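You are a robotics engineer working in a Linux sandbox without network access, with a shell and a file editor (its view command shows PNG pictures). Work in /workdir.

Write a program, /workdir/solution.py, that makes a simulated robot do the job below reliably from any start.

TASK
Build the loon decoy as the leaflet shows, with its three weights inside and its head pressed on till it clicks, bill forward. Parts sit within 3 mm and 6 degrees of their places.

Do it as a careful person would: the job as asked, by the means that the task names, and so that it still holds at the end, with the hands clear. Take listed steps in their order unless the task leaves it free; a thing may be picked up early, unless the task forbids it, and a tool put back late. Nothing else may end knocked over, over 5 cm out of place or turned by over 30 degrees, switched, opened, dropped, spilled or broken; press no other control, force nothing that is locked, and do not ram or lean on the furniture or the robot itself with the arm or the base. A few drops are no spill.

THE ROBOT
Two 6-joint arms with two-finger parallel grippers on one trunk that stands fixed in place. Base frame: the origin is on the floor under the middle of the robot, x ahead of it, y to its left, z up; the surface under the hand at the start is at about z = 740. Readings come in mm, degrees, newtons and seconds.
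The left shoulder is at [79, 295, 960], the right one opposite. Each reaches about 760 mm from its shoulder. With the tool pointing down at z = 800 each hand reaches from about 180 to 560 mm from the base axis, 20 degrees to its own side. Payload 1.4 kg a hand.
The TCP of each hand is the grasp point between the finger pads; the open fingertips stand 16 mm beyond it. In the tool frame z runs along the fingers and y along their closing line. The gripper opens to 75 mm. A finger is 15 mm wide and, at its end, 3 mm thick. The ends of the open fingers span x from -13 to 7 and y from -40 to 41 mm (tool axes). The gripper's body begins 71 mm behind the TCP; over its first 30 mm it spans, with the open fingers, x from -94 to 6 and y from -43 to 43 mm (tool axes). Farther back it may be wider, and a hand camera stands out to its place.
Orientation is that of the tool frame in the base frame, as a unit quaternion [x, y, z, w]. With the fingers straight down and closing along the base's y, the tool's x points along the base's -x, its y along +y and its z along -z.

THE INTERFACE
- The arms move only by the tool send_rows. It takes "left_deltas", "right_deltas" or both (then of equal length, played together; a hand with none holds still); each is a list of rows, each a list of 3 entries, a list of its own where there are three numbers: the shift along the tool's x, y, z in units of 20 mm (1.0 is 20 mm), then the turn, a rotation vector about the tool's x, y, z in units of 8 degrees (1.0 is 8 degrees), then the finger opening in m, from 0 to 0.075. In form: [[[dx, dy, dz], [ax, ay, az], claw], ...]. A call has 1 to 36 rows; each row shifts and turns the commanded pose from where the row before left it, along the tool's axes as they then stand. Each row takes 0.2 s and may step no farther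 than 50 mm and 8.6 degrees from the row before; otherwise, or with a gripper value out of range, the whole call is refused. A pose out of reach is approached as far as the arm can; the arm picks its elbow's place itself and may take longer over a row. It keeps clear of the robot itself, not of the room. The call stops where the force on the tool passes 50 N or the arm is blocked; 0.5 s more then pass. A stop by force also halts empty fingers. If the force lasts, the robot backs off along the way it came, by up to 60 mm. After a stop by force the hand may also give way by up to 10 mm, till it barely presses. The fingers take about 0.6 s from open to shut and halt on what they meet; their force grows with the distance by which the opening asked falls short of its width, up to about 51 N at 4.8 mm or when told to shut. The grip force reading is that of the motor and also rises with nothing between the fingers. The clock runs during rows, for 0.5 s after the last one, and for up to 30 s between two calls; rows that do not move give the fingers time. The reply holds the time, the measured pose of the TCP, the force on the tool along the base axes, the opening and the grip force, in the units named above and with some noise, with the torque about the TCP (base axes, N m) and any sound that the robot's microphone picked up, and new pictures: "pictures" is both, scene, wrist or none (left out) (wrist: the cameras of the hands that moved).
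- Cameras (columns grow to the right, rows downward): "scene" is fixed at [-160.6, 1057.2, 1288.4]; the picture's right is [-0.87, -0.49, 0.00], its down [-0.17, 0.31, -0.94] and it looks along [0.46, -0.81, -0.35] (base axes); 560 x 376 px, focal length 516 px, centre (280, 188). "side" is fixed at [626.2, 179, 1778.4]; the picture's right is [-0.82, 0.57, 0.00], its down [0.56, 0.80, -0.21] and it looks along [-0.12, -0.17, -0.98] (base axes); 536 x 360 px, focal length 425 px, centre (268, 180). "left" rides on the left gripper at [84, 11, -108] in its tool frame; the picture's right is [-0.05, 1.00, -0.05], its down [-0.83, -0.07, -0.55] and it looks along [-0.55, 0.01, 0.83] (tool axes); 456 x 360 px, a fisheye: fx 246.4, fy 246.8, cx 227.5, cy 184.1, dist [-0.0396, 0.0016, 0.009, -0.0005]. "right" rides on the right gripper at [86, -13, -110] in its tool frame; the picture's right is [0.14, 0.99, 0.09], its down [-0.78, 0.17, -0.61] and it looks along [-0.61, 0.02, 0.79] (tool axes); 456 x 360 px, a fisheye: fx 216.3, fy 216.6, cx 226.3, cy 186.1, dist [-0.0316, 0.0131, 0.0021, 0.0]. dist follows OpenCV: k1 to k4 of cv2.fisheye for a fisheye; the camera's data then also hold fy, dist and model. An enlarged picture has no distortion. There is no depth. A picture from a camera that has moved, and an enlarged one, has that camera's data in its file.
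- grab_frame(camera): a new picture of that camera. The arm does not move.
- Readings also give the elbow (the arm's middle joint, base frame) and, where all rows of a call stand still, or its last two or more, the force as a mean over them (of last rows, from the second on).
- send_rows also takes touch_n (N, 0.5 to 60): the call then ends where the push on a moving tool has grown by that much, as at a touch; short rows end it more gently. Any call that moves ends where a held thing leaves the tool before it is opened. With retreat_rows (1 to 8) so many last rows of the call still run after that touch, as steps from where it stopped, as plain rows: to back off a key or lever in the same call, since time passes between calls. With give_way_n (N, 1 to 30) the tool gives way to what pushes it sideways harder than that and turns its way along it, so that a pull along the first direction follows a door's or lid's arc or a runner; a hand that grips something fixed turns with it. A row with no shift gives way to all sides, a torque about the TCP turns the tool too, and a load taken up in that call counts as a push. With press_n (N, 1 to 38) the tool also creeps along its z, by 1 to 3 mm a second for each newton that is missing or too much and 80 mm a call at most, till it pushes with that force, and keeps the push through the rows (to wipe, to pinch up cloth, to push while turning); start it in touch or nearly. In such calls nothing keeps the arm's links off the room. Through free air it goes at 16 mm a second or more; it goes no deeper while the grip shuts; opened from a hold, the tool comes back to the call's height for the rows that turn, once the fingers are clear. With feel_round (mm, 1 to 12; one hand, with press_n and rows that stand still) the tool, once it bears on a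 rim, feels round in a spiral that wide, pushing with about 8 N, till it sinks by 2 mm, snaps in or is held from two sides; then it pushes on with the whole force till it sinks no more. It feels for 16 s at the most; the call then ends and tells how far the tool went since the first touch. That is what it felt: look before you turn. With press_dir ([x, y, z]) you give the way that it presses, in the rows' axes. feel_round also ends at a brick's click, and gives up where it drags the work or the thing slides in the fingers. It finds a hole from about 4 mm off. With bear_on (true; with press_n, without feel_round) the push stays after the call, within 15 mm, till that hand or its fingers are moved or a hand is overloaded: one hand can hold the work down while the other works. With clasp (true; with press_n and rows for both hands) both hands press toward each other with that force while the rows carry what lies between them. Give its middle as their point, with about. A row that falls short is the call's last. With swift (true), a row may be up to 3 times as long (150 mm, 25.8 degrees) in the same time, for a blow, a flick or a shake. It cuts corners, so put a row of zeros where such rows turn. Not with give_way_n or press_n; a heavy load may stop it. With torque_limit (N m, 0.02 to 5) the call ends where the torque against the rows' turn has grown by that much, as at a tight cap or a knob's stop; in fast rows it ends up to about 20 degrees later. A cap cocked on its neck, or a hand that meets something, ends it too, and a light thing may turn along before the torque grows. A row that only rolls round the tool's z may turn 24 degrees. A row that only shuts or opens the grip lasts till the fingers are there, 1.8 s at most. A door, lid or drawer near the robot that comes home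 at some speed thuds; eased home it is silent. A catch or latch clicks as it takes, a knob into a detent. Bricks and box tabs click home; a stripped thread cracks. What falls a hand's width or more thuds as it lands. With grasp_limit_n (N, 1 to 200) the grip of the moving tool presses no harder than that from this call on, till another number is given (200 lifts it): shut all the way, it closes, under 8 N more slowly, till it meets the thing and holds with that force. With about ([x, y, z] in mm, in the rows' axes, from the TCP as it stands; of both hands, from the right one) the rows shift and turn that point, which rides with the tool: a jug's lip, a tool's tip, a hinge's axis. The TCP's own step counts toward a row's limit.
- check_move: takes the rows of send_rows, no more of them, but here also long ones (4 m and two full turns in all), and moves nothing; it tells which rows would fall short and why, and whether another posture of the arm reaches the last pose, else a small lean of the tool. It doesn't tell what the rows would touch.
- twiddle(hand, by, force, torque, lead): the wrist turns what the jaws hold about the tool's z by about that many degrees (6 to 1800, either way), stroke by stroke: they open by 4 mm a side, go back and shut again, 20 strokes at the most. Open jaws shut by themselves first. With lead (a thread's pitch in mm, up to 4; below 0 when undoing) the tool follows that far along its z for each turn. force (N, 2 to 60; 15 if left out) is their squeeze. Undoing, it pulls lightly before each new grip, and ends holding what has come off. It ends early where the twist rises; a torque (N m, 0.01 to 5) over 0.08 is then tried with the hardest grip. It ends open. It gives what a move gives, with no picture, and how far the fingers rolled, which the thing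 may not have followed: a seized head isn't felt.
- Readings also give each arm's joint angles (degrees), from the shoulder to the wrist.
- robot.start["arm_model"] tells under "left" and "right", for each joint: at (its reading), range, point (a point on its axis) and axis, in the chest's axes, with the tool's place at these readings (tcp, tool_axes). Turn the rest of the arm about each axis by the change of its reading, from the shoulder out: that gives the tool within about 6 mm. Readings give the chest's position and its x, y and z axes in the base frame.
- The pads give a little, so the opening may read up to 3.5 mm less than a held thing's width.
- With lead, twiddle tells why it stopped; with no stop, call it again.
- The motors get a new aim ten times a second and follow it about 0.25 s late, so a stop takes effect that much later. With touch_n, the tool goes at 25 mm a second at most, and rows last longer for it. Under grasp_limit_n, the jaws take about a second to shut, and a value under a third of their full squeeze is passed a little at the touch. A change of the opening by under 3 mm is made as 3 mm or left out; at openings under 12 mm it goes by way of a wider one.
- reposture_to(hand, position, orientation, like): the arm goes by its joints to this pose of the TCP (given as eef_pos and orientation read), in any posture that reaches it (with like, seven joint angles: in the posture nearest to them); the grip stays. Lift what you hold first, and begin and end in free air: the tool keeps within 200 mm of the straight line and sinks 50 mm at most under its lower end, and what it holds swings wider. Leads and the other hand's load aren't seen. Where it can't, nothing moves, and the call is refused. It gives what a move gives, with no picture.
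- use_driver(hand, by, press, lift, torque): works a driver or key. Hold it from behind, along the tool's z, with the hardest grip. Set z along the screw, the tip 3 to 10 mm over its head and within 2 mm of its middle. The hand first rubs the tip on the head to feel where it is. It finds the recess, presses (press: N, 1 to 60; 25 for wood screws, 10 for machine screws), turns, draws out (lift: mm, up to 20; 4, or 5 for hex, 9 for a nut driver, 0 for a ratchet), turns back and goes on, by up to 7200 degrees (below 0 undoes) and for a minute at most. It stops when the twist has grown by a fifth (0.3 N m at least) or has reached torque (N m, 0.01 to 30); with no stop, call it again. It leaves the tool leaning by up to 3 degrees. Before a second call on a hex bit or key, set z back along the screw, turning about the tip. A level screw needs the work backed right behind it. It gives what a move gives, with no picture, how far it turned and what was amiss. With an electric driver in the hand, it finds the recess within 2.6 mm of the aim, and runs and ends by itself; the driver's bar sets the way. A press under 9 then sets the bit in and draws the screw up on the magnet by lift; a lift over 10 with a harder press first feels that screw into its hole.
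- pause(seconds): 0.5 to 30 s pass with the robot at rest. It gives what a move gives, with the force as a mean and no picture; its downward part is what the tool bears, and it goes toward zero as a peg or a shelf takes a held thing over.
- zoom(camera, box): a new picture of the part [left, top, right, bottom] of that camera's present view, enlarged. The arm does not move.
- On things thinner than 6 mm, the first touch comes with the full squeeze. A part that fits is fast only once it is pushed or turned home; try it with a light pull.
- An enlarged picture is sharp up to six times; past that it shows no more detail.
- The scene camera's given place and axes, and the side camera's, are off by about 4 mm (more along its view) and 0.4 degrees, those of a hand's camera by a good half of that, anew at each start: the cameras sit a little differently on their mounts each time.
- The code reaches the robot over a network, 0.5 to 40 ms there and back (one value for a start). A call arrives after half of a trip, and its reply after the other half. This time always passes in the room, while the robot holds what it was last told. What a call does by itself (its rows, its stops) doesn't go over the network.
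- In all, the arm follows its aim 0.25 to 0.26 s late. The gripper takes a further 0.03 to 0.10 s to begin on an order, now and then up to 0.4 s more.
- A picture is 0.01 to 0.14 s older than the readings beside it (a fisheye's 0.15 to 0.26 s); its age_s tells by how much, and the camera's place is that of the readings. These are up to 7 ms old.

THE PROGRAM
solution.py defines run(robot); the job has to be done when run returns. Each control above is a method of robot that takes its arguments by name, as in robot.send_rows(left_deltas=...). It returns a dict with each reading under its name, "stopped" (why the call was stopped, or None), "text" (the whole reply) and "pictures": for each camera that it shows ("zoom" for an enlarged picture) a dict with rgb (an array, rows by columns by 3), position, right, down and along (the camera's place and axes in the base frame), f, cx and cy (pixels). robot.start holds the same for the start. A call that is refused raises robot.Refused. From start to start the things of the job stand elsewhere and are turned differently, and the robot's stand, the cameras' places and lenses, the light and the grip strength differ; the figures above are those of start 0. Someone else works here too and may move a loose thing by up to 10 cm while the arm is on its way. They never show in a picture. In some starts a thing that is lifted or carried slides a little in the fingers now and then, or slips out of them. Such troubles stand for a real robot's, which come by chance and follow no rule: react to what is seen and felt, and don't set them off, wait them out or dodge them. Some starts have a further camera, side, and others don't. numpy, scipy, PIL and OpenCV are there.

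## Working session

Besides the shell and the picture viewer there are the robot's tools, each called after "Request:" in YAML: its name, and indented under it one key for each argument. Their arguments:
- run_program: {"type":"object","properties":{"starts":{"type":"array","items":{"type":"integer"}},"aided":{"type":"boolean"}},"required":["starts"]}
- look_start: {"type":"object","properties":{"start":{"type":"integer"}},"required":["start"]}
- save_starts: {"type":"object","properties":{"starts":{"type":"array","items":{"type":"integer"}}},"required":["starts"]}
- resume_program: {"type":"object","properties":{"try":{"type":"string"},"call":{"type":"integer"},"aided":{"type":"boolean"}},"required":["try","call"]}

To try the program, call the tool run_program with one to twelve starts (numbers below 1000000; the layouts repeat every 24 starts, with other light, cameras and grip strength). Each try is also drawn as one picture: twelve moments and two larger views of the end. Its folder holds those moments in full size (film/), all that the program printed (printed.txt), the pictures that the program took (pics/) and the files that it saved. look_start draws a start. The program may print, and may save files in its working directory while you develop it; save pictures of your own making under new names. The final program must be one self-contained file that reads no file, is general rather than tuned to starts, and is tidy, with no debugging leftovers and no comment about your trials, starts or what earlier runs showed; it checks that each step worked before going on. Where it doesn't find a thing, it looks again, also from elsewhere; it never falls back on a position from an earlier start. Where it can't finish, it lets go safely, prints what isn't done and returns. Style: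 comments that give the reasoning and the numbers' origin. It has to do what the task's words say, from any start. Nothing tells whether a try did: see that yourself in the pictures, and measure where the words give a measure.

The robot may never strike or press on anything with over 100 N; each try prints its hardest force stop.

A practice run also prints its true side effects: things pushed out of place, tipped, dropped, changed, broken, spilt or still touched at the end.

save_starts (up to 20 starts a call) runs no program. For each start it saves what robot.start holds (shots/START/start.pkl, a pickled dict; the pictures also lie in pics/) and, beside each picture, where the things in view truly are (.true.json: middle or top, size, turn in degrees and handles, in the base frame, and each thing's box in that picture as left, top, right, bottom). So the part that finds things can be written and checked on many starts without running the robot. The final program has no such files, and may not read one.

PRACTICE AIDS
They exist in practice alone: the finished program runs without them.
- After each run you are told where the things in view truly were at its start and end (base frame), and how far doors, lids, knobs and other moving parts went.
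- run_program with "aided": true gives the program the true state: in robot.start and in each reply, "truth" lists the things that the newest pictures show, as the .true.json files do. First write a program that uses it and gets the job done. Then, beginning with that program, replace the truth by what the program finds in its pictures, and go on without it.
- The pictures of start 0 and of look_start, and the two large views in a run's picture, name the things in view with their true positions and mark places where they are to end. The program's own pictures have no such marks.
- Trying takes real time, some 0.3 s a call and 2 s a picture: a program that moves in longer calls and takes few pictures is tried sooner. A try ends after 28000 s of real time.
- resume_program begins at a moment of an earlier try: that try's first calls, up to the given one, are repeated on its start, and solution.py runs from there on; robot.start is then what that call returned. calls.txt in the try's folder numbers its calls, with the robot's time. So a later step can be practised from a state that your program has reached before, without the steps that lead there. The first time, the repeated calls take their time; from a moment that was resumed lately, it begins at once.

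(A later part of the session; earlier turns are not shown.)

```bash
cd /workdir; mkdir -p tools; cat > tools/summ.py <<'E'
import json,glob,pickle,numpy as np
for s in range(24):
    th={}
    for f in sorted(glob.glob(f'shots/{s}/pics/*.true.json')):
        for t in json.load(open(f))['things']:
            th[(t['name'],tuple(t['centre']))]=t
    st=pickle.load(open(f'shots/{s}/start.pkl','rb'))
    print('== ',s,list(st['pictures']),st['left_eef_pos'],st['right_eef_pos'], 'scene',st['pictures']['scene']['position'], st['pictures']['scene']['f'], 'side', st['pictures'].get('side',{}).get('position'))
    for k,t in sorted(th.items()):
        if 'reel' in k[0]: continue
        print('   ',t['name'],t['centre'],t['size'],t['yaw'],t['tilt'],t['foot_top_z'])
    print('    others', [(k[0],k[1]) for k in th if 'reel' in k[0]][:2])
E
python3 tools/summ.py
```

```text
==  0 ['scene', 'right', 'left', 'side'] [326.6, 223.6, 971.8] [318.0, -102.4, 972.2] scene [-160.6 1057.2 1288.4] 516.5 side [ 626.2  179.  1778.4]
    ballast weight [394.0, -62.0, 754.0] [22.0, 22.0, 27.0] 166.0 0 [740.0, 767.0]
    ballast weight [437.0, -219.0, 754.0] [22.0, 22.0, 27.0] -114.0 0 [740.0, 767.0]
    ballast weight [661.0, -61.0, 754.0] [22.0, 22.0, 27.0] -153.0 0 [740.0, 767.0]
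    decoy back [642.0, 107.0, 763.0] [137.0, 41.0, 45.0] 110.0 0 [741.0, 786.0]
    decoy head [650.0, -184.0, 754.0] [111.0, 39.0, 69.0] -126.0 88 [721.0, 786.0]
    decoy hull [494.0, 25.0, 779.0] [269.0, 114.0, 77.0] -78.0 0 [740.0, 818.0]
    decoy tail [330.0, 114.0, 753.0] [79.0, 39.0, 24.0] -16.0 0 [741.0, 765.0]
    decoy wing [456.0, 269.0, 753.0] [163.0, 33.0, 24.0] -89.0 0 [740.0, 765.0]
    decoy wing [533.0, 248.0, 753.0] [163.0, 33.0, 24.0] -87.0 0 [740.0, 765.0]
    striped collar [384.0, 23.0, 748.0] [45.0, 45.0, 16.0] 132.0 0 [740.0, 756.0]
    others [('reel rung', (416.0, 420.0, 771.0)), ('reel rung', (500.0, 391.0, 771.0))]
==  1 ['scene', 'right', 'left', 'side'] [300.8, 394.0, 975.6] [272.7, -192.9, 1034.2] scene [ -145.1 -1140.   1315.5] 516.5 side [  75.   241.5 2124.9]
    axle spacer [653.0, 450.0, 752.0] [26.0, 26.0, 14.0] -111.0 0 [745.0, 759.0]
    ballast weight [283.0, -308.0, 758.0] [22.0, 22.0, 27.0] -86.0 0 [745.0, 772.0]
    ballast weight [570.0, -338.0, 758.0] [22.0, 22.0, 27.0] -172.0 0 [745.0, 772.0]
    ballast weight [600.0, -277.0, 758.0] [22.0, 22.0, 27.0] -68.0 0 [745.0, 772.0]
    decoy back [615.0, -21.0, 767.0] [137.0, 41.0, 45.0] -109.0 0 [745.0, 790.0]
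    decoy head [506.0, -440.0, 758.0] [111.0, 39.0, 69.0] 0.0 88 [725.0, 790.0]
    decoy hull [369.0, -114.0, 783.0] [269.0, 114.0, 77.0] -141.0 0 [745.0, 822.0]
    decoy tail [581.0, -170.0, 757.0] [79.0, 39.0, 24.0] 102.0 0 [745.0, 769.0]
    decoy wing [409.0, 121.0, 757.0] [163.0, 33.0, 24.0] -99.0 0 [745.0, 769.0]
    decoy wing [530.0, 161.0, 757.0] [163.0, 33.0, 24.0] -86.0 0 [745.0, 769.0]
    striped collar [245.0, -444.0, 753.0] [45.0, 45.0, 16.0] 154.0 0 [745.0, 761.0]
    others [('reel rung', (432.0, 388.0, 775.0)), ('reel rung', (457.0, 352.0, 775.0))]
==  2 ['scene', 'right', 'left', 'side'] [312.5, 118.8, 989.2] [298.0, -149.8, 988.1] scene [  28.4 -933.3 1069.1] 516.5 side [ 105.7 -525.3 2087.1]
    ballast weight [316.0, -90.0, 745.0] [22.0, 22.0, 27.0] 4.0 0 [732.0, 759.0]
    ballast weight [334.0, -357.0, 745.0] [22.0, 22.0, 27.0] 9.0 0 [732.0, 759.0]
    ballast weight [642.0, -205.0, 745.0] [22.0, 22.0, 27.0] -109.0 0 [732.0, 759.0]
    decoy back [591.0, 188.0, 754.0] [137.0, 41.0, 45.0] 125.0 0 [732.0, 777.0]
    decoy head [580.0, -402.0, 745.0] [111.0, 39.0, 69.0] 149.0 88 [712.0, 777.0]
    decoy hull [506.0, -66.0, 770.0] [269.0, 114.0, 77.0] -71.0 0 [732.0, 809.0]
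    decoy tail [623.0, -12.0, 744.0] [79.0, 39.0, 24.0] -114.0 0 [732.0, 756.0]
    decoy wing [346.0, 190.0, 744.0] [163.0, 33.0, 24.0] -109.0 0 [732.0, 756.0]
    decoy wing [487.0, 207.0, 744.0] [163.0, 33.0, 24.0] -81.0 0 [732.0, 756.0]
    striped collar [344.0, -182.0, 740.0] [45.0, 45.0, 16.0] -23.0 0 [732.0, 748.0]
    others [('reel rung', (371.0, 360.0, 762.0)), ('reel rung', (432.0, 364.0, 762.0))]
==  3 ['scene', 'right', 'left', 'side'] [260.9, 79.1, 1023.0] [292.7, -160.8, 998.9] scene [ -72.5 -740.7 1100.7] 516.5 side [ 612.5  204.3 1788.3]
    ballast weight [327.0, -53.0, 750.0] [22.0, 22.0, 27.0] -71.0 0 [736.0, 763.0]
    ballast weight [389.0, -337.0, 750.0] [22.0, 22.0, 27.0] -48.0 0 [736.0, 763.0]
    ballast weight [419.0, -265.0, 750.0] [22.0, 22.0, 27.0] -39.0 0 [736.0, 763.0]
    decoy back [567.0, 332.0, 759.0] [137.0, 41.0, 45.0] -92.0 0 [736.0, 781.0]
    decoy head [521.0, -294.0, 749.0] [111.0, 39.0, 69.0] 45.0 88 [717.0, 782.0]
    decoy hull [507.0, -28.0, 775.0] [269.0, 114.0, 77.0] -76.0 0 [736.0, 813.0]
    decoy tail [647.0, 45.0, 748.0] [79.0, 39.0, 24.0] -122.0 0 [736.0, 760.0]
    decoy wing [344.0, 127.0, 748.0] [163.0, 33.0, 24.0] -68.0 0 [736.0, 761.0]
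    decoy wing [506.0, 272.0, 748.0] [163.0, 33.0, 24.0] -81.0 0 [736.0, 761.0]
    striped collar [405.0, -131.0, 744.0] [45.0, 45.0, 16.0] 30.0 0 [736.0, 752.0]
    others [('reel rung', (426.0, 365.0, 766.0)), ('reel rung', (362.0, 410.0, 766.0))]
==  4 ['scene', 'right', 'left', 'side'] [268.6, 54.0, 969.9] [308.5, -245.8, 1029.2] scene [ 150.9 -838.  1188.4] 482.0 side [  95.9 -358.  2045.9]
    ballast weight [370.0, -109.0, 751.0] [22.0, 22.0, 27.0] 44.0 0 [737.0, 764.0]
    ballast weight [442.0, -358.0, 751.0] [22.0, 22.0, 27.0] 125.0 0 [737.0, 764.0]
    ballast weight [499.0, -405.0, 751.0] [22.0, 22.0, 27.0] -107.0 0 [737.0, 764.0]
    decoy back [356.0, 90.0, 760.0] [137.0, 41.0, 45.0] -90.0 0 [738.0, 783.0]
    decoy head [343.0, -288.0, 751.0] [111.0, 39.0, 69.0] 28.0 88 [718.0, 783.0]
    decoy hull [514.0, -112.0, 776.0] [269.0, 114.0, 77.0] -78.0 0 [737.0, 815.0]
    decoy tail [621.0, -133.0, 750.0] [79.0, 39.0, 24.0] -106.0 0 [738.0, 762.0]
    decoy wing [516.0, 191.0, 750.0] [163.0, 33.0, 24.0] -76.0 0 [737.0, 762.0]
    decoy wing [590.0, 114.0, 750.0] [163.0, 33.0, 24.0] -97.0 0 [737.0, 762.0]
    striped collar [525.0, -350.0, 745.0] [45.0, 45.0, 16.0] 139.0 0 [737.0, 753.0]
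    others [('reel rung', (365.0, 357.0, 768.0)), ('reel rung', (476.0, 333.0, 768.0))]
==  5 ['scene', 'right', 'left', 'side'] [295.9, 401.7, 963.3] [315.0, -237.4, 999.6] scene [ -320.8 -1078.3  1396.7] 516.5 side [ 244.2 -173.4 1878.1]
    ballast weight [197.0, -406.0, 747.0] [22.0, 22.0, 27.0] -148.0 0 [733.0, 760.0]
    ballast weight [277.0, -151.0, 747.0] [22.0, 22.0, 27.0] 175.0 0 [733.0, 760.0]
    ballast weight [619.0, -365.0, 747.0] [22.0, 22.0, 27.0] 180.0 0 [733.0, 760.0]
    decoy back [400.0, 70.0, 756.0] [137.0, 41.0, 45.0] -68.0 0 [733.0, 778.0]
    decoy head [514.0, -432.0, 746.0] [111.0, 39.0, 69.0] 169.0 88 [714.0, 779.0]
    decoy hull [502.0, -134.0, 772.0] [269.0, 114.0, 77.0] -117.0 0 [733.0, 810.0]
    decoy tail [641.0, -172.0, 745.0] [79.0, 39.0, 24.0] 167.0 0 [733.0, 757.0]
    decoy wing [501.0, 98.0, 745.0] [163.0, 33.0, 24.0] -99.0 0 [733.0, 758.0]
    decoy wing [598.0, 103.0, 745.0] [163.0, 33.0, 24.0] -91.0 0 [733.0, 758.0]
    striped collar [484.0, -511.0, 741.0] [45.0, 45.0, 16.0] -77.0 0 [733.0, 749.0]
    others [('reel rung', (563.0, 365.0, 763.0)), ('reel rung', (533.0, 255.0, 763.0))]
==  6 ['scene', 'right', 'left', 'side'] [304.1, 384.2, 961.9] [334.3, -294.8, 965.1] scene [-150.  -799.6 1160.7] 509.6 side [ 235.2  -99.2 1856.3]
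    ballast weight [274.0, -274.0, 747.0] [22.0, 22.0, 27.0] 126.0 0 [734.0, 761.0]
    ballast weight [330.0, -309.0, 747.0] [22.0, 22.0, 27.0] -53.0 0 [734.0, 761.0]
    ballast weight [604.0, -358.0, 747.0] [22.0, 22.0, 27.0] 165.0 0 [734.0, 761.0]
    decoy back [648.0, -65.0, 756.0] [137.0, 41.0, 45.0] 77.0 0 [734.0, 779.0]
    decoy head [260.0, -398.0, 747.0] [111.0, 39.0, 69.0] -32.0 88 [714.0, 779.0]
    decoy hull [474.0, -246.0, 772.0] [269.0, 114.0, 77.0] -120.0 0 [734.0, 811.0]
    decoy leaflet [734.0, -345.0, 866.0] [420.0, 193.0, 265.0] -106.0 0 [734.0, 999.0]
    decoy tail [484.0, -488.0, 746.0] [79.0, 39.0, 24.0] -22.0 0 [734.0, 758.0]
    decoy wing [379.0, 66.0, 746.0] [163.0, 33.0, 24.0] -128.0 0 [734.0, 758.0]
    decoy wing [567.0, -19.0, 746.0] [163.0, 33.0, 24.0] -82.0 0 [734.0, 758.0]
    striped collar [325.0, -171.0, 742.0] [45.0, 45.0, 16.0] 115.0 0 [734.0, 750.0]
    others [('reel rung', (437.0, 311.0, 764.0)), ('reel rung', (552.0, 307.0, 764.0))]
==  7 ['scene', 'right', 'left', 'side'] [271.8, -28.1, 972.5] [312.2, -424.3, 1004.2] scene [ 300.9  590.8 1055.2] 516.5 side [ 371.2 -214.3 1795.3]
    ballast weight [335.0, -245.0, 754.0] [22.0, 22.0, 27.0] -49.0 0 [740.0, 767.0]
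    ballast weight [406.0, -294.0, 754.0] [22.0, 22.0, 27.0] 134.0 0 [740.0, 767.0]
    ballast weight [484.0, -453.0, 754.0] [22.0, 22.0, 27.0] -115.0 0 [740.0, 767.0]
    decoy back [657.0, -263.0, 763.0] [137.0, 41.0, 45.0] -82.0 0 [741.0, 786.0]
    decoy head [567.0, -557.0, 754.0] [111.0, 39.0, 69.0] 71.0 88 [721.0, 786.0]
    decoy hull [549.0, -244.0, 779.0] [269.0, 114.0, 77.0] -98.0 0 [740.0, 818.0]
    decoy tail [384.0, -172.0, 753.0] [79.0, 39.0, 24.0] 151.0 0 [741.0, 765.0]
    decoy wing [456.0, -46.0, 753.0] [163.0, 33.0, 24.0] -105.0 0 [740.0, 765.0]
    decoy wing [654.0, -52.0, 753.0] [163.0, 33.0, 24.0] -144.0 0 [740.0, 765.0]
    striped collar [250.0, -460.0, 748.0] [45.0, 45.0, 16.0] 112.0 0 [740.0, 756.0]
    others [('reel rung', (548.0, 269.0, 771.0))]
==  8 ['scene', 'right', 'left', 'side'] [273.5, 8.6, 1002.3] [292.3, -305.0, 1016.2] scene [   18.9 -1292.2  1185.6] 516.5 side [ 639.3 -282.  1752.6]
    ballast weight [406.0, -489.0, 759.0] [22.0, 22.0, 27.0] 0.0 0 [746.0, 773.0]
    ballast weight [464.0, -371.0, 759.0] [22.0, 22.0, 27.0] -154.0 0 [746.0, 773.0]
    ballast weight [586.0, -322.0, 759.0] [22.0, 22.0, 27.0] -155.0 0 [746.0, 773.0]
    decoy back [578.0, -186.0, 768.0] [137.0, 41.0, 45.0] -99.0 0 [746.0, 791.0]
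    decoy head [309.0, -409.0, 759.0] [111.0, 39.0, 69.0] 21.0 88 [726.0, 791.0]
    decoy hull [429.0, -210.0, 784.0] [269.0, 114.0, 77.0] -98.0 0 [746.0, 823.0]
    decoy tail [334.0, -82.0, 758.0] [79.0, 39.0, 24.0] 53.0 0 [746.0, 770.0]
    decoy wing [398.0, 79.0, 758.0] [163.0, 33.0, 24.0] -91.0 0 [746.0, 770.0]
    decoy wing [494.0, 46.0, 758.0] [163.0, 33.0, 24.0] -96.0 0 [746.0, 770.0]
    striped collar [312.0, -262.0, 754.0] [45.0, 45.0, 16.0] 107.0 0 [746.0, 762.0]
    others [('reel rung', (416.0, 286.0, 776.0)), ('reel rung', (551.0, 265.0, 776.0))]
==  9 ['scene', 'right', 'left', 'side'] [291.8, 415.9, 975.8] [221.3, -501.9, 977.4] scene [ -117.7 -1277.   1147.3] 516.5 side [ 109.5   14.9 1875.1]
    ballast weight [400.0, -357.0, 758.0] [22.0, 22.0, 27.0] 104.0 0 [745.0, 772.0]
    ballast weight [504.0, -395.0, 758.0] [22.0, 22.0, 27.0] -22.0 0 [745.0, 772.0]
    ballast weight [537.0, -525.0, 758.0] [22.0, 22.0, 27.0] 26.0 0 [745.0, 772.0]
    decoy back [590.0, 164.0, 767.0] [137.0, 41.0, 45.0] -102.0 0 [745.0, 790.0]
    decoy head [245.0, -456.0, 758.0] [111.0, 39.0, 69.0] -95.0 88 [725.0, 790.0]
    decoy hull [479.0, -218.0, 783.0] [269.0, 114.0, 77.0] -170.0 0 [745.0, 822.0]
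    decoy tail [643.0, -445.0, 757.0] [79.0, 39.0, 24.0] -156.0 0 [745.0, 769.0]
    decoy wing [340.0, 125.0, 757.0] [163.0, 33.0, 24.0] -109.0 0 [745.0, 769.0]
    decoy wing [525.0, 96.0, 757.0] [163.0, 33.0, 24.0] -95.0 0 [745.0, 769.0]
    pegged disc [488.0, 706.0, 760.0] [108.0, 108.0, 30.0] -93.0 0 [745.0, 775.0]
    striped collar [643.0, -11.0, 753.0] [45.0, 45.0, 16.0] 15.0 0 [745.0, 761.0]
    others [('reel rung', (480.0, 392.0, 775.0)), ('reel rung', (418.0, 261.0, 775.0))]
==  10 ['scene', 'right', 'left', 'side'] [273.4, 20.7, 966.0] [210.5, -512.9, 966.7] scene [ 191.8  668.1 1251.4] 498.4 side [ 161.3  119.7 1770.4]
    ballast weight [235.0, -241.0, 747.0] [22.0, 22.0, 27.0] -173.0 0 [733.0, 760.0]
    ballast weight [400.0, -352.0, 747.0] [22.0, 22.0, 27.0] -7.0 0 [733.0, 760.0]
    ballast weight [561.0, -155.0, 747.0] [22.0, 22.0, 27.0] 91.0 0 [733.0, 760.0]
    decoy back [604.0, 74.0, 756.0] [137.0, 41.0, 45.0] -94.0 0 [733.0, 778.0]
    decoy head [307.0, -526.0, 746.0] [111.0, 39.0, 69.0] -140.0 88 [714.0, 779.0]
    decoy hull [387.0, -146.0, 772.0] [269.0, 114.0, 77.0] -26.0 0 [733.0, 811.0]
    decoy tail [445.0, -310.0, 745.0] [79.0, 39.0, 24.0] -106.0 0 [733.0, 757.0]
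    decoy wing [377.0, 152.0, 746.0] [163.0, 33.0, 24.0] -120.0 0 [733.0, 758.0]
    decoy wing [523.0, 145.0, 746.0] [163.0, 33.0, 24.0] -72.0 0 [733.0, 758.0]
    striped collar [498.0, -392.0, 741.0] [45.0, 45.0, 16.0] 169.0 0 [733.0, 749.0]
    others [('reel rung', (408.0, 303.0, 764.0)), ('reel rung', (490.0, 340.0, 764.0))]
==  11 ['scene', 'right', 'left', 'side'] [301.6, 142.1, 1013.7] [278.9, -433.6, 998.5] scene [ 199.7  842.6 1121.6] 417.8 side [ 169.3  -90.3 1828.8]
    ballast weight [398.0, -305.0, 759.0] [22.0, 22.0, 27.0] 104.0 0 [746.0, 773.0]
    ballast weight [614.0, -227.0, 759.0] [22.0, 22.0, 27.0] -162.0 0 [746.0, 773.0]
    ballast weight [669.0, -256.0, 759.0] [22.0, 22.0, 27.0] -69.0 0 [746.0, 773.0]
    decoy back [223.0, 237.0, 769.0] [137.0, 41.0, 45.0] -49.0 0 [746.0, 791.0]
    decoy head [539.0, -328.0, 759.0] [111.0, 39.0, 69.0] -3.0 88 [727.0, 792.0]
    decoy hull [422.0, 93.0, 785.0] [269.0, 114.0, 77.0] -160.0 0 [746.0, 823.0]
    decoy tail [554.0, -54.0, 758.0] [79.0, 39.0, 24.0] 127.0 0 [746.0, 770.0]
    decoy wing [369.0, 253.0, 758.0] [163.0, 33.0, 24.0] -108.0 0 [746.0, 771.0]
    decoy wing [478.0, 276.0, 758.0] [163.0, 33.0, 24.0] -97.0 0 [746.0, 771.0]
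    striped collar [297.0, -102.0, 754.0] [45.0, 45.0, 16.0] 52.0 0 [746.0, 762.0]
    others [('reel rung', (325.0, 480.0, 776.0))]
==  12 ['scene', 'right', 'left', 'side'] [272.3, -15.3, 978.2] [297.8, -258.7, 977.3] scene [ 450.9  660.2 1287.8] 466.1 side [ 327.3 -154.9 1829.6]
    ballast weight [344.0, -500.0, 759.0] [22.0, 22.0, 27.0] 141.0 0 [746.0, 773.0]
    ballast weight [387.0, -407.0, 759.0] [22.0, 22.0, 27.0] 1.0 0 [746.0, 773.0]
    ballast weight [485.0, -566.0, 759.0] [22.0, 22.0, 27.0] -10.0 0 [746.0, 773.0]
    decoy back [423.0, -183.0, 769.0] [137.0, 41.0, 45.0] -103.0 0 [746.0, 791.0]
    decoy head [618.0, -490.0, 759.0] [111.0, 39.0, 69.0] 105.0 88 [727.0, 792.0]
    decoy hull [550.0, -207.0, 785.0] [269.0, 114.0, 77.0] -110.0 0 [746.0, 823.0]
    decoy tail [681.0, -222.0, 758.0] [79.0, 39.0, 24.0] -97.0 0 [746.0, 770.0]
    decoy wing [540.0, 89.0, 758.0] [163.0, 33.0, 24.0] -123.0 0 [746.0, 771.0]
    decoy wing [672.0, 97.0, 758.0] [163.0, 33.0, 24.0] -100.0 0 [746.0, 771.0]
    striped collar [311.0, -253.0, 754.0] [45.0, 45.0, 16.0] 60.0 0 [746.0, 762.0]
    others [('reel rung', (554.0, 277.0, 776.0))]
==  13 ['scene', 'right', 'left', 'side'] [316.3, 236.0, 1005.8] [282.6, -430.8, 992.5] scene [ -11.8  781.4 1220. ] 516.5 side [ 116.6 -421.  2086.9]
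    ballast weight [304.0, 42.0, 747.0] [22.0, 22.0, 27.0] 79.0 0 [733.0, 760.0]
    ballast weight [423.0, -207.0, 747.0] [22.0, 22.0, 27.0] 149.0 0 [733.0, 760.0]
    ballast weight [431.0, -57.0, 747.0] [22.0, 22.0, 27.0] 35.0 0 [733.0, 760.0]
    decoy back [588.0, 269.0, 756.0] [137.0, 41.0, 45.0] -67.0 0 [733.0, 778.0]
    decoy head [529.0, -308.0, 746.0] [111.0, 39.0, 69.0] 142.0 88 [714.0, 779.0]
    decoy hull [441.0, 41.0, 772.0] [269.0, 114.0, 77.0] -156.0 0 [733.0, 811.0]
    decoy tail [587.0, -98.0, 745.0] [79.0, 39.0, 24.0] 68.0 0 [733.0, 757.0]
    decoy wing [339.0, 201.0, 746.0] [163.0, 33.0, 24.0] -130.0 0 [733.0, 758.0]
    decoy wing [505.0, 371.0, 746.0] [163.0, 33.0, 24.0] -66.0 0 [733.0, 758.0]
    striped collar [331.0, -114.0, 741.0] [45.0, 45.0, 16.0] -69.0 0 [733.0, 749.0]
    others [('reel rung', (357.0, 467.0, 764.0)), ('reel rung', (501.0, 476.0, 764.0))]
==  14 ['scene', 'right', 'left', 'side'] [294.5, 262.9, 1027.9] [295.2, -405.1, 974.8] scene [ 440.2 -851.  1276.2] 516.5 side [ 255.5 -300.3 1798.1]
    ballast weight [431.0, -260.0, 757.0] [22.0, 22.0, 27.0] -154.0 0 [744.0, 771.0]
    ballast weight [521.0, -109.0, 757.0] [22.0, 22.0, 27.0] 112.0 0 [744.0, 771.0]
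    ballast weight [654.0, 206.0, 757.0] [22.0, 22.0, 27.0] -161.0 0 [744.0, 771.0]
    decoy back [649.0, 402.0, 767.0] [137.0, 41.0, 45.0] -85.0 0 [744.0, 789.0]
    decoy head [650.0, -86.0, 757.0] [111.0, 39.0, 69.0] 62.0 88 [725.0, 790.0]
    decoy hull [408.0, 56.0, 783.0] [269.0, 114.0, 77.0] 9.0 0 [744.0, 821.0]
    decoy tail [374.0, -170.0, 756.0] [79.0, 39.0, 24.0] 136.0 0 [744.0, 768.0]
    decoy wing [422.0, 276.0, 756.0] [163.0, 33.0, 24.0] -69.0 0 [744.0, 769.0]
    decoy wing [511.0, 312.0, 756.0] [163.0, 33.0, 24.0] -91.0 0 [744.0, 769.0]
    striped collar [549.0, -187.0, 752.0] [45.0, 45.0, 16.0] 38.0 0 [744.0, 760.0]
    others [('reel rung', (386.0, 466.0, 774.0)), ('reel rung', (425.0, 487.0, 774.0))]
==  15 ['scene', 'right', 'left', 'side'] [344.6, 302.9, 975.9] [300.3, -395.4, 975.9] scene [  90.3  841.5 1083. ] 483.1 side [ 140.3   51.8 1777.4]
    ballast weight [355.0, -23.0, 757.0] [22.0, 22.0, 27.0] 0.0 0 [744.0, 771.0]
    ballast weight [426.0, -104.0, 757.0] [22.0, 22.0, 27.0] 142.0 0 [744.0, 771.0]
    ballast weight [558.0, 99.0, 757.0] [22.0, 22.0, 27.0] 34.0 0 [744.0, 771.0]
    decoy back [588.0, 374.0, 766.0] [137.0, 41.0, 45.0] -165.0 0 [744.0, 789.0]
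    decoy head [661.0, -208.0, 757.0] [111.0, 39.0, 69.0] 108.0 88 [724.0, 789.0]
    decoy hull [357.0, 133.0, 782.0] [269.0, 114.0, 77.0] -153.0 0 [744.0, 821.0]
    decoy tail [614.0, 3.0, 756.0] [79.0, 39.0, 24.0] -23.0 0 [744.0, 768.0]
    decoy wing [305.0, 295.0, 756.0] [163.0, 33.0, 24.0] -79.0 0 [744.0, 768.0]
    decoy wing [431.0, 343.0, 756.0] [163.0, 33.0, 24.0] -97.0 0 [744.0, 768.0]
    striped collar [499.0, -41.0, 752.0] [45.0, 45.0, 16.0] 102.0 0 [744.0, 760.0]
    others [('reel rung', (402.0, 482.0, 774.0)), ('reel rung', (382.0, 527.0, 774.0))]
==  16 ['scene', 'right', 'left', 'side'] [277.5, 436.0, 988.8] [350.8, -233.9, 969.5] scene [  14.9 -908.1 1199.2] 499.1 side [ 184.5 -292.5 1849.2]
    ballast weight [271.0, -411.0, 750.0] [22.0, 22.0, 27.0] -95.0 0 [737.0, 764.0]
    ballast weight [564.0, -117.0, 750.0] [22.0, 22.0, 27.0] -70.0 0 [737.0, 764.0]
    ballast weight [634.0, 14.0, 750.0] [22.0, 22.0, 27.0] 114.0 0 [737.0, 764.0]
    decoy back [659.0, 200.0, 759.0] [137.0, 41.0, 45.0] 91.0 0 [737.0, 782.0]
    decoy head [497.0, -453.0, 750.0] [111.0, 39.0, 69.0] 101.0 88 [718.0, 782.0]
    decoy hull [328.0, -24.0, 775.0] [269.0, 114.0, 77.0] -47.0 0 [737.0, 814.0]
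    decoy tail [376.0, -281.0, 749.0] [79.0, 39.0, 24.0] -142.0 0 [737.0, 761.0]
    decoy wing [389.0, 211.0, 749.0] [163.0, 33.0, 24.0] -101.0 0 [737.0, 761.0]
    decoy wing [544.0, 198.0, 749.0] [163.0, 33.0, 24.0] -87.0 0 [737.0, 761.0]
    striped collar [562.0, -269.0, 745.0] [45.0, 45.0, 16.0] -42.0 0 [737.0, 753.0]
    others [('reel rung', (394.0, 427.0, 767.0)), ('reel rung', (441.0, 368.0, 767.0))]
==  17 ['scene', 'right', 'left', 'side'] [269.8, 448.5, 1011.9] [250.1, -473.7, 972.3] scene [1014.   661.  1310.1] 470.5 side [ 219.9 -108.  1856.4]
    ballast weight [334.0, -277.0, 754.0] [22.0, 22.0, 27.0] 32.0 0 [741.0, 768.0]
    ballast weight [359.0, -213.0, 754.0] [22.0, 22.0, 27.0] -49.0 0 [741.0, 768.0]
    ballast weight [570.0, -283.0, 754.0] [22.0, 22.0, 27.0] 66.0 0 [741.0, 768.0]
    decoy back [662.0, 154.0, 763.0] [137.0, 41.0, 45.0] -67.0 0 [741.0, 786.0]
    decoy head [467.0, -385.0, 754.0] [111.0, 39.0, 69.0] 71.0 88 [721.0, 786.0]
    decoy hull [422.0, -27.0, 779.0] [269.0, 114.0, 77.0] -158.0 0 [741.0, 818.0]
    decoy tail [598.0, -40.0, 753.0] [79.0, 39.0, 24.0] 103.0 0 [741.0, 765.0]
    decoy wing [469.0, 163.0, 753.0] [163.0, 33.0, 24.0] -85.0 0 [741.0, 765.0]
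    decoy wing [550.0, 198.0, 753.0] [163.0, 33.0, 24.0] -86.0 0 [741.0, 765.0]
    striped collar [582.0, -180.0, 749.0] [45.0, 45.0, 16.0] -3.0 0 [741.0, 757.0]
    others [('reel rung', (451.0, 380.0, 771.0)), ('reel rung', (486.0, 500.0, 771.0))]
==  18 ['scene', 'right', 'left', 'side'] [285.4, 172.3, 1029.2] [270.9, -450.6, 963.5] scene [  -4.3 1027.6 1343.9] 516.5 side [ 271.4 -121.1 1798.2]
    ballast weight [420.0, -216.0, 744.0] [22.0, 22.0, 27.0] 137.0 0 [731.0, 758.0]
    ballast weight [426.0, -165.0, 744.0] [22.0, 22.0, 27.0] 89.0 0 [731.0, 758.0]
    ballast weight [520.0, -223.0, 744.0] [22.0, 22.0, 27.0] 67.0 0 [731.0, 758.0]
    decoy back [627.0, 162.0, 753.0] [137.0, 41.0, 45.0] 51.0 0 [731.0, 776.0]
    decoy head [525.0, -375.0, 744.0] [111.0, 39.0, 69.0] 129.0 88 [712.0, 776.0]
    decoy hull [440.0, -49.0, 769.0] [269.0, 114.0, 77.0] -168.0 0 [731.0, 808.0]
    decoy tail [650.0, -101.0, 743.0] [79.0, 39.0, 24.0] 104.0 0 [731.0, 755.0]
    decoy wing [353.0, 252.0, 743.0] [163.0, 33.0, 24.0] -116.0 0 [731.0, 755.0]
    decoy wing [507.0, 207.0, 743.0] [163.0, 33.0, 24.0] -101.0 0 [731.0, 755.0]
    striped collar [653.0, 72.0, 739.0] [45.0, 45.0, 16.0] -108.0 0 [731.0, 747.0]
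    others [('reel rung', (445.0, 432.0, 761.0)), ('reel rung', (492.0, 448.0, 761.0))]
==  19 ['scene', 'right', 'left', 'side'] [324.6, 225.4, 970.1] [314.7, -111.4, 970.8] scene [  91.  -742.7 1212.9] 516.5 side [ 270.9   71.6 1804.5]
    ballast weight [413.0, -87.0, 752.0] [22.0, 22.0, 27.0] 28.0 0 [739.0, 766.0]
    ballast weight [521.0, -257.0, 752.0] [22.0, 22.0, 27.0] -1.0 0 [739.0, 766.0]
    ballast weight [539.0, -300.0, 752.0] [22.0, 22.0, 27.0] 7.0 0 [739.0, 766.0]
    decoy back [587.0, 112.0, 762.0] [137.0, 41.0, 45.0] -77.0 0 [739.0, 784.0]
    decoy head [608.0, -158.0, 752.0] [111.0, 39.0, 69.0] -161.0 88 [720.0, 785.0]
    decoy hull [476.0, 79.0, 778.0] [269.0, 114.0, 77.0] -91.0 0 [739.0, 816.0]
    decoy tail [347.0, 65.0, 751.0] [79.0, 39.0, 24.0] 80.0 0 [739.0, 763.0]
    decoy wing [298.0, 245.0, 751.0] [163.0, 33.0, 24.0] -107.0 0 [739.0, 764.0]
    decoy wing [544.0, 363.0, 751.0] [163.0, 33.0, 24.0] -96.0 0 [739.0, 764.0]
    striped collar [354.0, -165.0, 747.0] [45.0, 45.0, 16.0] 56.0 0 [739.0, 755.0]
    others [('reel rung', (342.0, 467.0, 769.0)), ('reel rung', (400.0, 459.0, 769.0))]
==  20 ['scene', 'right', 'left', 'side'] [323.3, 82.7, 965.9] [228.9, -495.3, 966.1] scene [ 325.3  799.5 1055.5] 496.7 side [ 134.9 -389.  1790. ]
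    ballast weight [306.0, -258.0, 747.0] [22.0, 22.0, 27.0] -101.0 0 [733.0, 760.0]
    ballast weight [457.0, -340.0, 747.0] [22.0, 22.0, 27.0] 1.0 0 [733.0, 760.0]
    ballast weight [496.0, -203.0, 747.0] [22.0, 22.0, 27.0] -123.0 0 [733.0, 760.0]
    decoy back [629.0, 55.0, 756.0] [137.0, 41.0, 45.0] 82.0 0 [733.0, 778.0]
    decoy head [501.0, -501.0, 746.0] [111.0, 39.0, 69.0] -88.0 88 [714.0, 779.0]
    decoy hull [307.0, -22.0, 772.0] [269.0, 114.0, 77.0] -5.0 0 [733.0, 810.0]
    decoy tail [511.0, -60.0, 745.0] [79.0, 39.0, 24.0] 49.0 0 [733.0, 757.0]
    decoy wing [353.0, 178.0, 745.0] [163.0, 33.0, 24.0] -65.0 0 [733.0, 758.0]
    decoy wing [528.0, 214.0, 745.0] [163.0, 33.0, 24.0] -77.0 0 [733.0, 758.0]
    striped collar [257.0, -267.0, 741.0] [45.0, 45.0, 16.0] -56.0 0 [733.0, 749.0]
    others [('reel rung', (466.0, 322.0, 763.0)), ('reel rung', (396.0, 381.0, 763.0))]
==  21 ['scene', 'right', 'left', 'side'] [305.4, 134.4, 965.9] [296.4, -152.6, 1003.0] scene [ 376.   759.9 1093.5] 468.6 side [ 659.3 -173.5 1785.1]
    ballast weight [234.0, -222.0, 748.0] [22.0, 22.0, 27.0] 87.0 0 [734.0, 761.0]
    ballast weight [354.0, -246.0, 748.0] [22.0, 22.0, 27.0] 84.0 0 [734.0, 761.0]
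    ballast weight [360.0, -75.0, 748.0] [22.0, 22.0, 27.0] 80.0 0 [734.0, 761.0]
    decoy back [388.0, 142.0, 757.0] [137.0, 41.0, 45.0] 87.0 0 [734.0, 779.0]
    decoy head [432.0, -471.0, 747.0] [111.0, 39.0, 69.0] -69.0 88 [715.0, 780.0]
    decoy hull [476.0, -83.0, 773.0] [269.0, 114.0, 77.0] -98.0 0 [734.0, 812.0]
    decoy tail [652.0, 53.0, 746.0] [79.0, 39.0, 24.0] -118.0 0 [734.0, 758.0]
    decoy wing [466.0, 194.0, 747.0] [163.0, 33.0, 24.0] -124.0 0 [734.0, 759.0]
    decoy wing [557.0, 138.0, 747.0] [163.0, 33.0, 24.0] -91.0 0 [734.0, 759.0]
    striped collar [478.0, -326.0, 742.0] [45.0, 45.0, 16.0] -134.0 0 [734.0, 750.0]
    others [('reel rung', (459.0, 338.0, 765.0)), ('reel rung', (552.0, 336.0, 765.0))]
==  22 ['scene', 'right', 'left', 'side'] [259.6, 83.9, 1010.6] [292.2, -161.6, 991.7] scene [ -53.2 1125.9 1184.3] 516.5 side [ 547.6  137.4 1797.9]
    ballast weight [350.0, -85.0, 747.0] [22.0, 22.0, 27.0] 77.0 0 [733.0, 760.0]
    ballast weight [359.0, 82.0, 747.0] [22.0, 22.0, 27.0] -110.0 0 [733.0, 760.0]
    ballast weight [619.0, -123.0, 747.0] [22.0, 22.0, 27.0] -40.0 0 [733.0, 760.0]
    decoy back [586.0, 101.0, 756.0] [137.0, 41.0, 45.0] -94.0 0 [733.0, 778.0]
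    decoy head [579.0, -298.0, 746.0] [111.0, 39.0, 69.0] -129.0 88 [714.0, 779.0]
    decoy hull [465.0, -32.0, 772.0] [269.0, 114.0, 77.0] -102.0 0 [733.0, 811.0]
    decoy tail [619.0, -40.0, 745.0] [79.0, 39.0, 24.0] -116.0 0 [733.0, 757.0]
    decoy wing [304.0, 207.0, 746.0] [163.0, 33.0, 24.0] -104.0 0 [733.0, 758.0]
    decoy wing [497.0, 266.0, 746.0] [163.0, 33.0, 24.0] -82.0 0 [733.0, 758.0]
    striped collar [378.0, -231.0, 741.0] [45.0, 45.0, 16.0] -141.0 0 [733.0, 749.0]
    others [('reel rung', (440.0, 376.0, 764.0)), ('reel rung', (358.0, 448.0, 764.0))]
==  23 ['scene', 'right', 'left', 'side'] [287.5, 423.1, 1015.1] [227.4, -495.1, 978.3] scene [ 378.5 -975.5 1094.6] 516.5 side [3.352e+02 1.700e+00 1.881e+03]
    ballast weight [516.0, -281.0, 761.0] [22.0, 22.0, 27.0] -29.0 0 [748.0, 775.0]
    ballast weight [550.0, -409.0, 761.0] [22.0, 22.0, 27.0] -32.0 0 [748.0, 775.0]
    ballast weight [710.0, -158.0, 761.0] [22.0, 22.0, 27.0] 100.0 0 [748.0, 775.0]
    decoy back [530.0, -3.0, 770.0] [137.0, 41.0, 45.0] -105.0 0 [748.0, 793.0]
    decoy head [669.0, -346.0, 761.0] [111.0, 39.0, 69.0] 134.0 88 [728.0, 793.0]
    decoy hull [378.0, -51.0, 786.0] [269.0, 114.0, 77.0] -92.0 0 [748.0, 825.0]
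    decoy tail [661.0, 18.0, 760.0] [79.0, 39.0, 24.0] 168.0 0 [748.0, 772.0]
    decoy wing [556.0, 221.0, 760.0] [163.0, 33.0, 24.0] -78.0 0 [748.0, 772.0]
    decoy wing [730.0, 198.0, 760.0] [163.0, 33.0, 24.0] -96.0 0 [748.0, 772.0]
    striped collar [469.0, -253.0, 756.0] [45.0, 45.0, 16.0] 132.0 0 [748.0, 764.0]
    others [('reel rung', (488.0, 414.0, 778.0)), ('reel rung', (487.0, 464.0, 778.0))]
```

```bash
cd /workdir; mkdir -p v; python3 -c "
import pickle,cv2,numpy as np
for cam in ['scene','side']:
  for k in range(2):
    ims=[]
    for s in range(12*k,12*k+12):
        st=pickle.load(open(f'shots/{s}/start.pkl','rb'))
        im=st['pictures'][cam]['rgb'][:,:,::-1]
        print(cam,im.shape)
        im=cv2.resize(im,(560,376)).copy()
        cv2.putText(im,str(s),(5,25),0,0.8,(0,255,255),2)
        ims.append(im)
    cv2.imwrite(f'v/{cam}{k}.png',np.vstack([np.hstack(ims[i*3:i*3+3]) for i in range(4)]))
" | sort | uniq -c
```

```text
     24 scene (376, 560, 3)
     24 side (360, 536, 3)
```

View /workdir/v/side0.png

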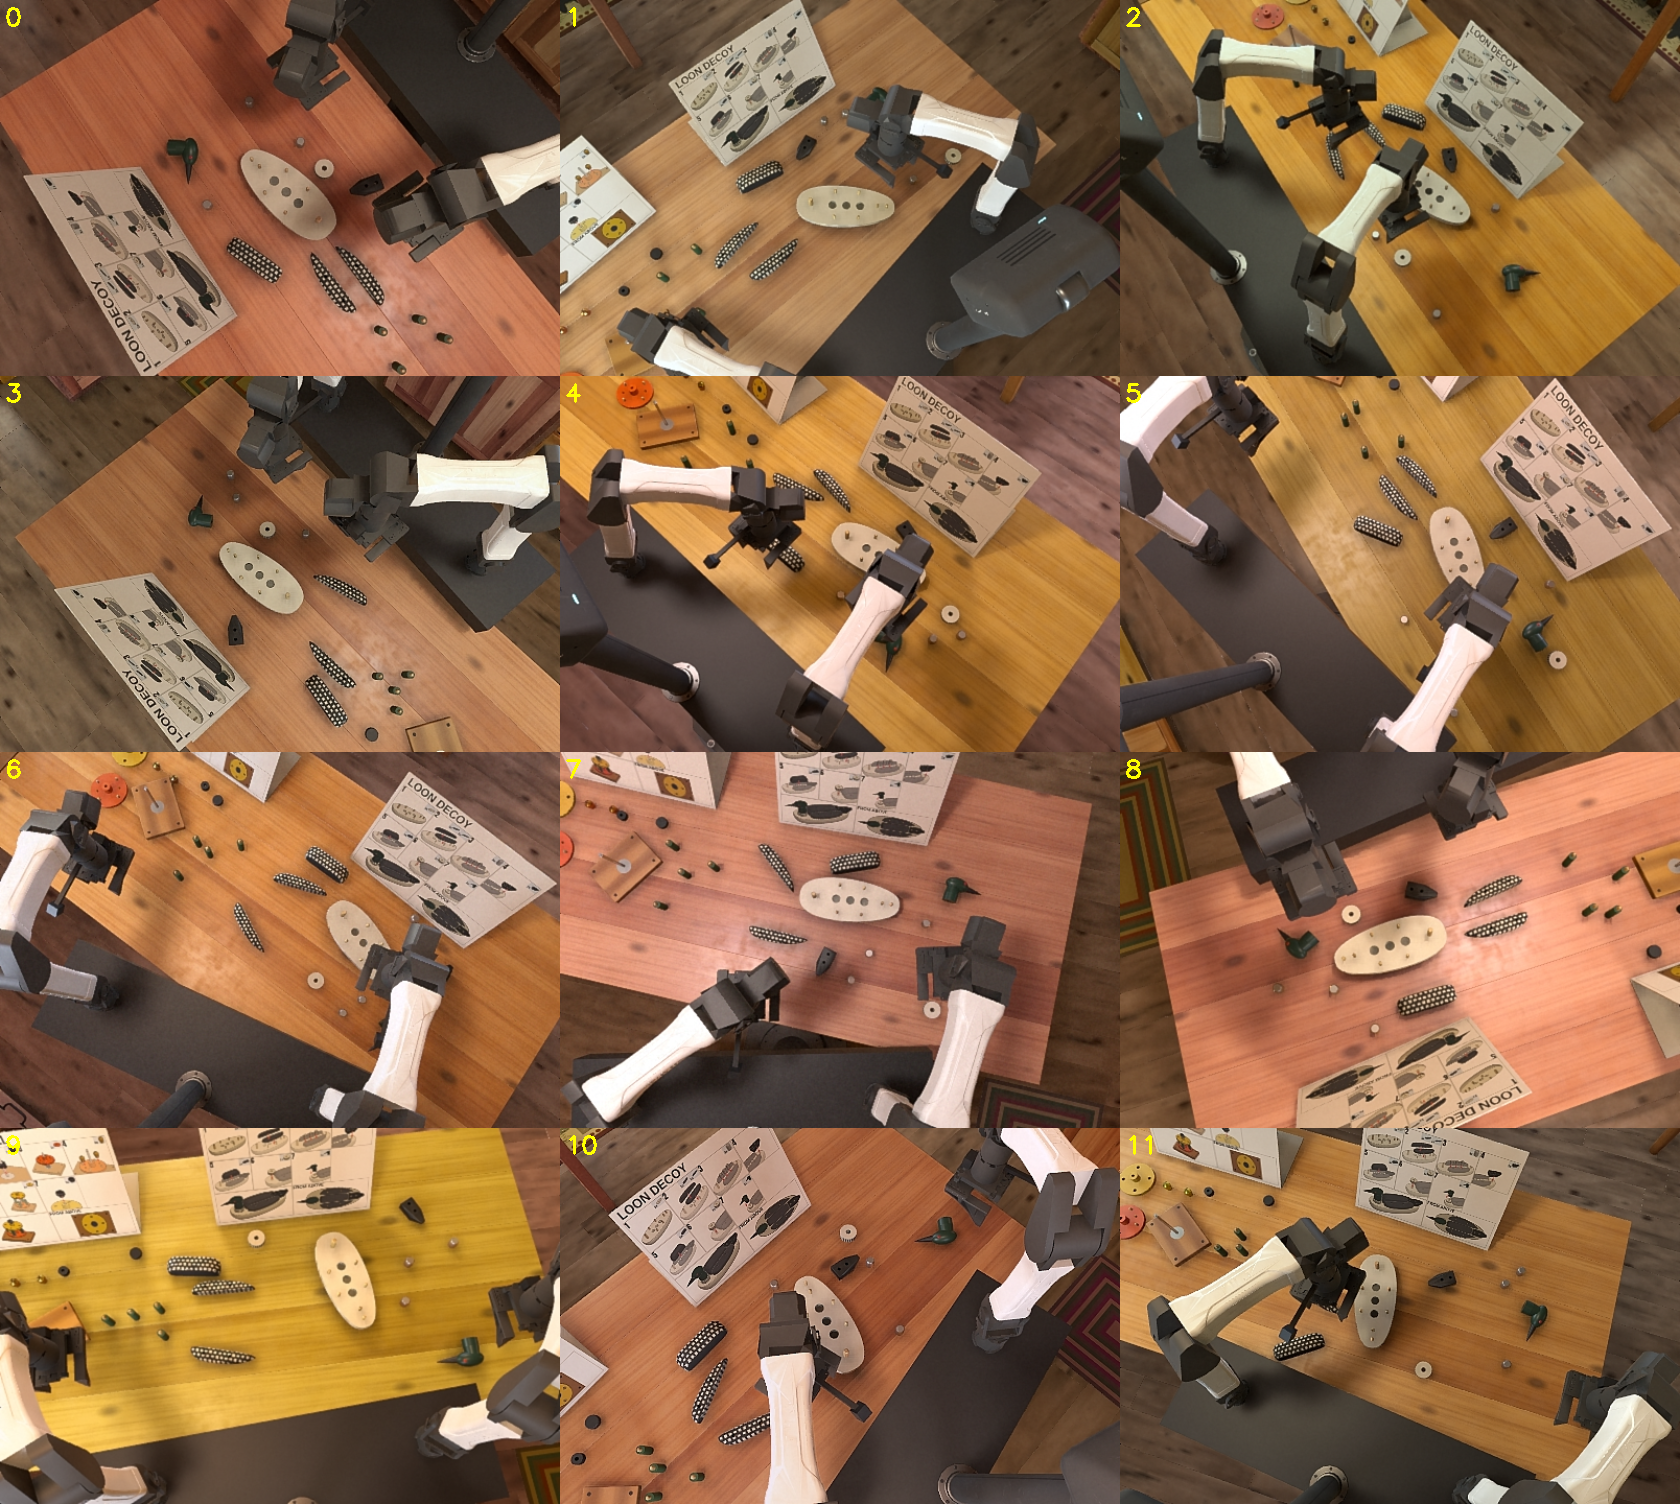

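View /workdir/v/scene0.png

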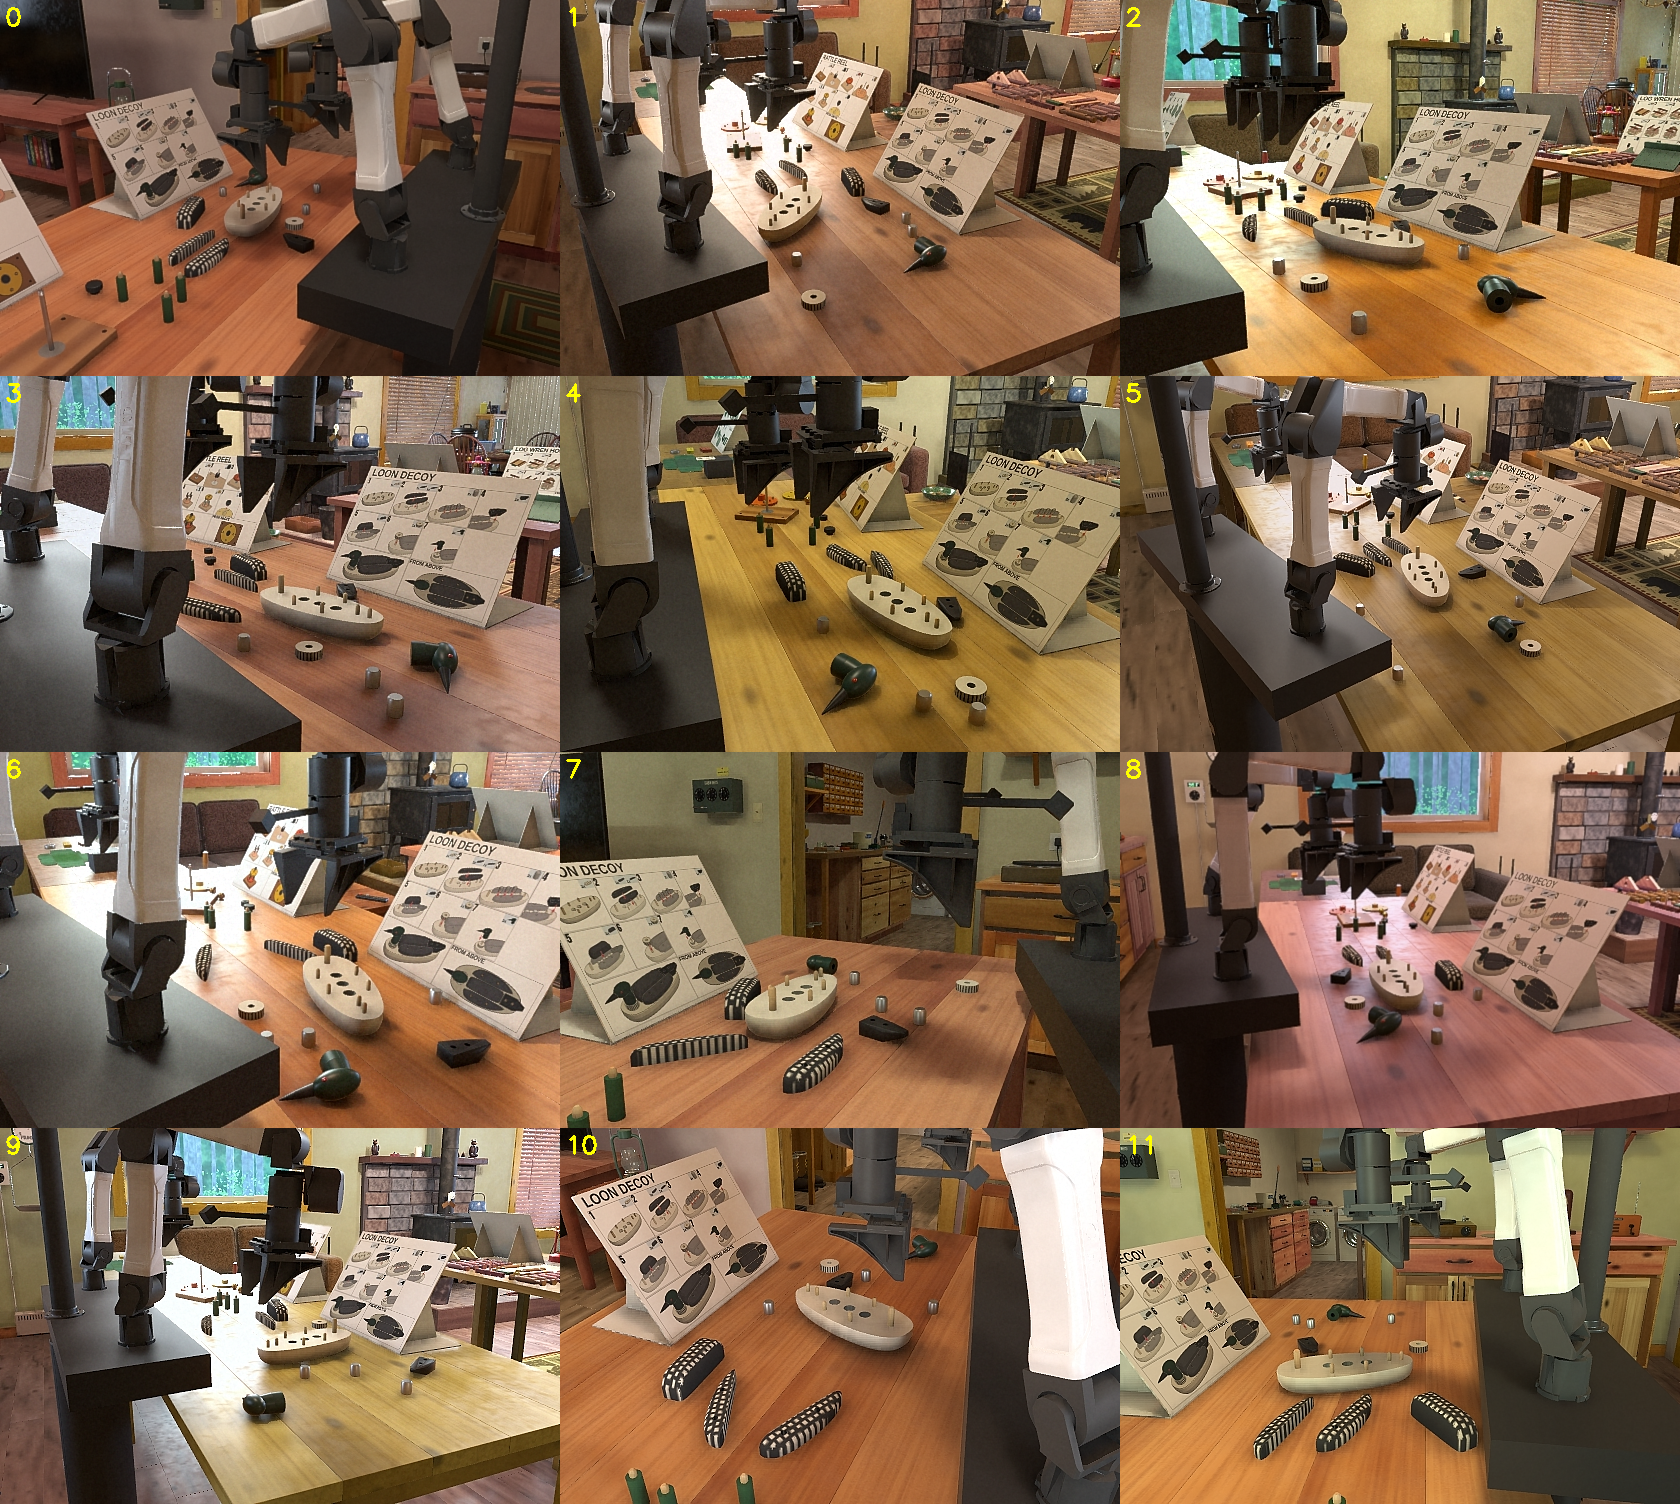

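```bash
cd /workdir; cat > solution.py <<'E'
import numpy as np, cv2, pickle
def proj(p,X):
    d=np.asarray(X,float)-p['position']
    return np.array([p['cx']+p['f']*(d@p['right'])/(d@p['along']),p['cy']+p['f']*(d@p['down'])/(d@p['along'])])
def run(robot):
    s=robot.start
    print([a for a in dir(robot) if not a.startswith('_')])
    print(s['truth'])
    for box in [(10,30,200,220),(10,30,110,100),(90,25,190,95),(20,80,120,150),(90,70,190,140),(40,130,140,200),(110,100,210,170)]:
        r=robot.zoom(camera='scene',box=list(box))
        print(r['text'], {k:(v if k!='rgb' else v.shape) for k,v in r['pictures']['zoom'].items()})
    tr=s['truth']; tr=tr['things'] if isinstance(tr,dict) else tr
    for t in tr:
        if 'reel' in t['name']: continue
        for cam in ['scene','side']:
            p=s['pictures'][cam]
            u=proj(p,t['centre']); d=np.linalg.norm(np.array(t['centre'])-p['position'])
            h=max(max(t['size'])*0.6*p['f']/d,25)
            try:
                r=robot.zoom(camera=cam,box=[int(u[0]-h),int(u[1]-h),int(u[0]+h),int(u[1]+h)])
                print(t['name'],cam,r['text'], {k:(v if k!='rgb' else v.shape) for k,v in r['pictures']['zoom'].items()})
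            except robot.Refused as e: print(e)
E
```

```text
(no output)
```

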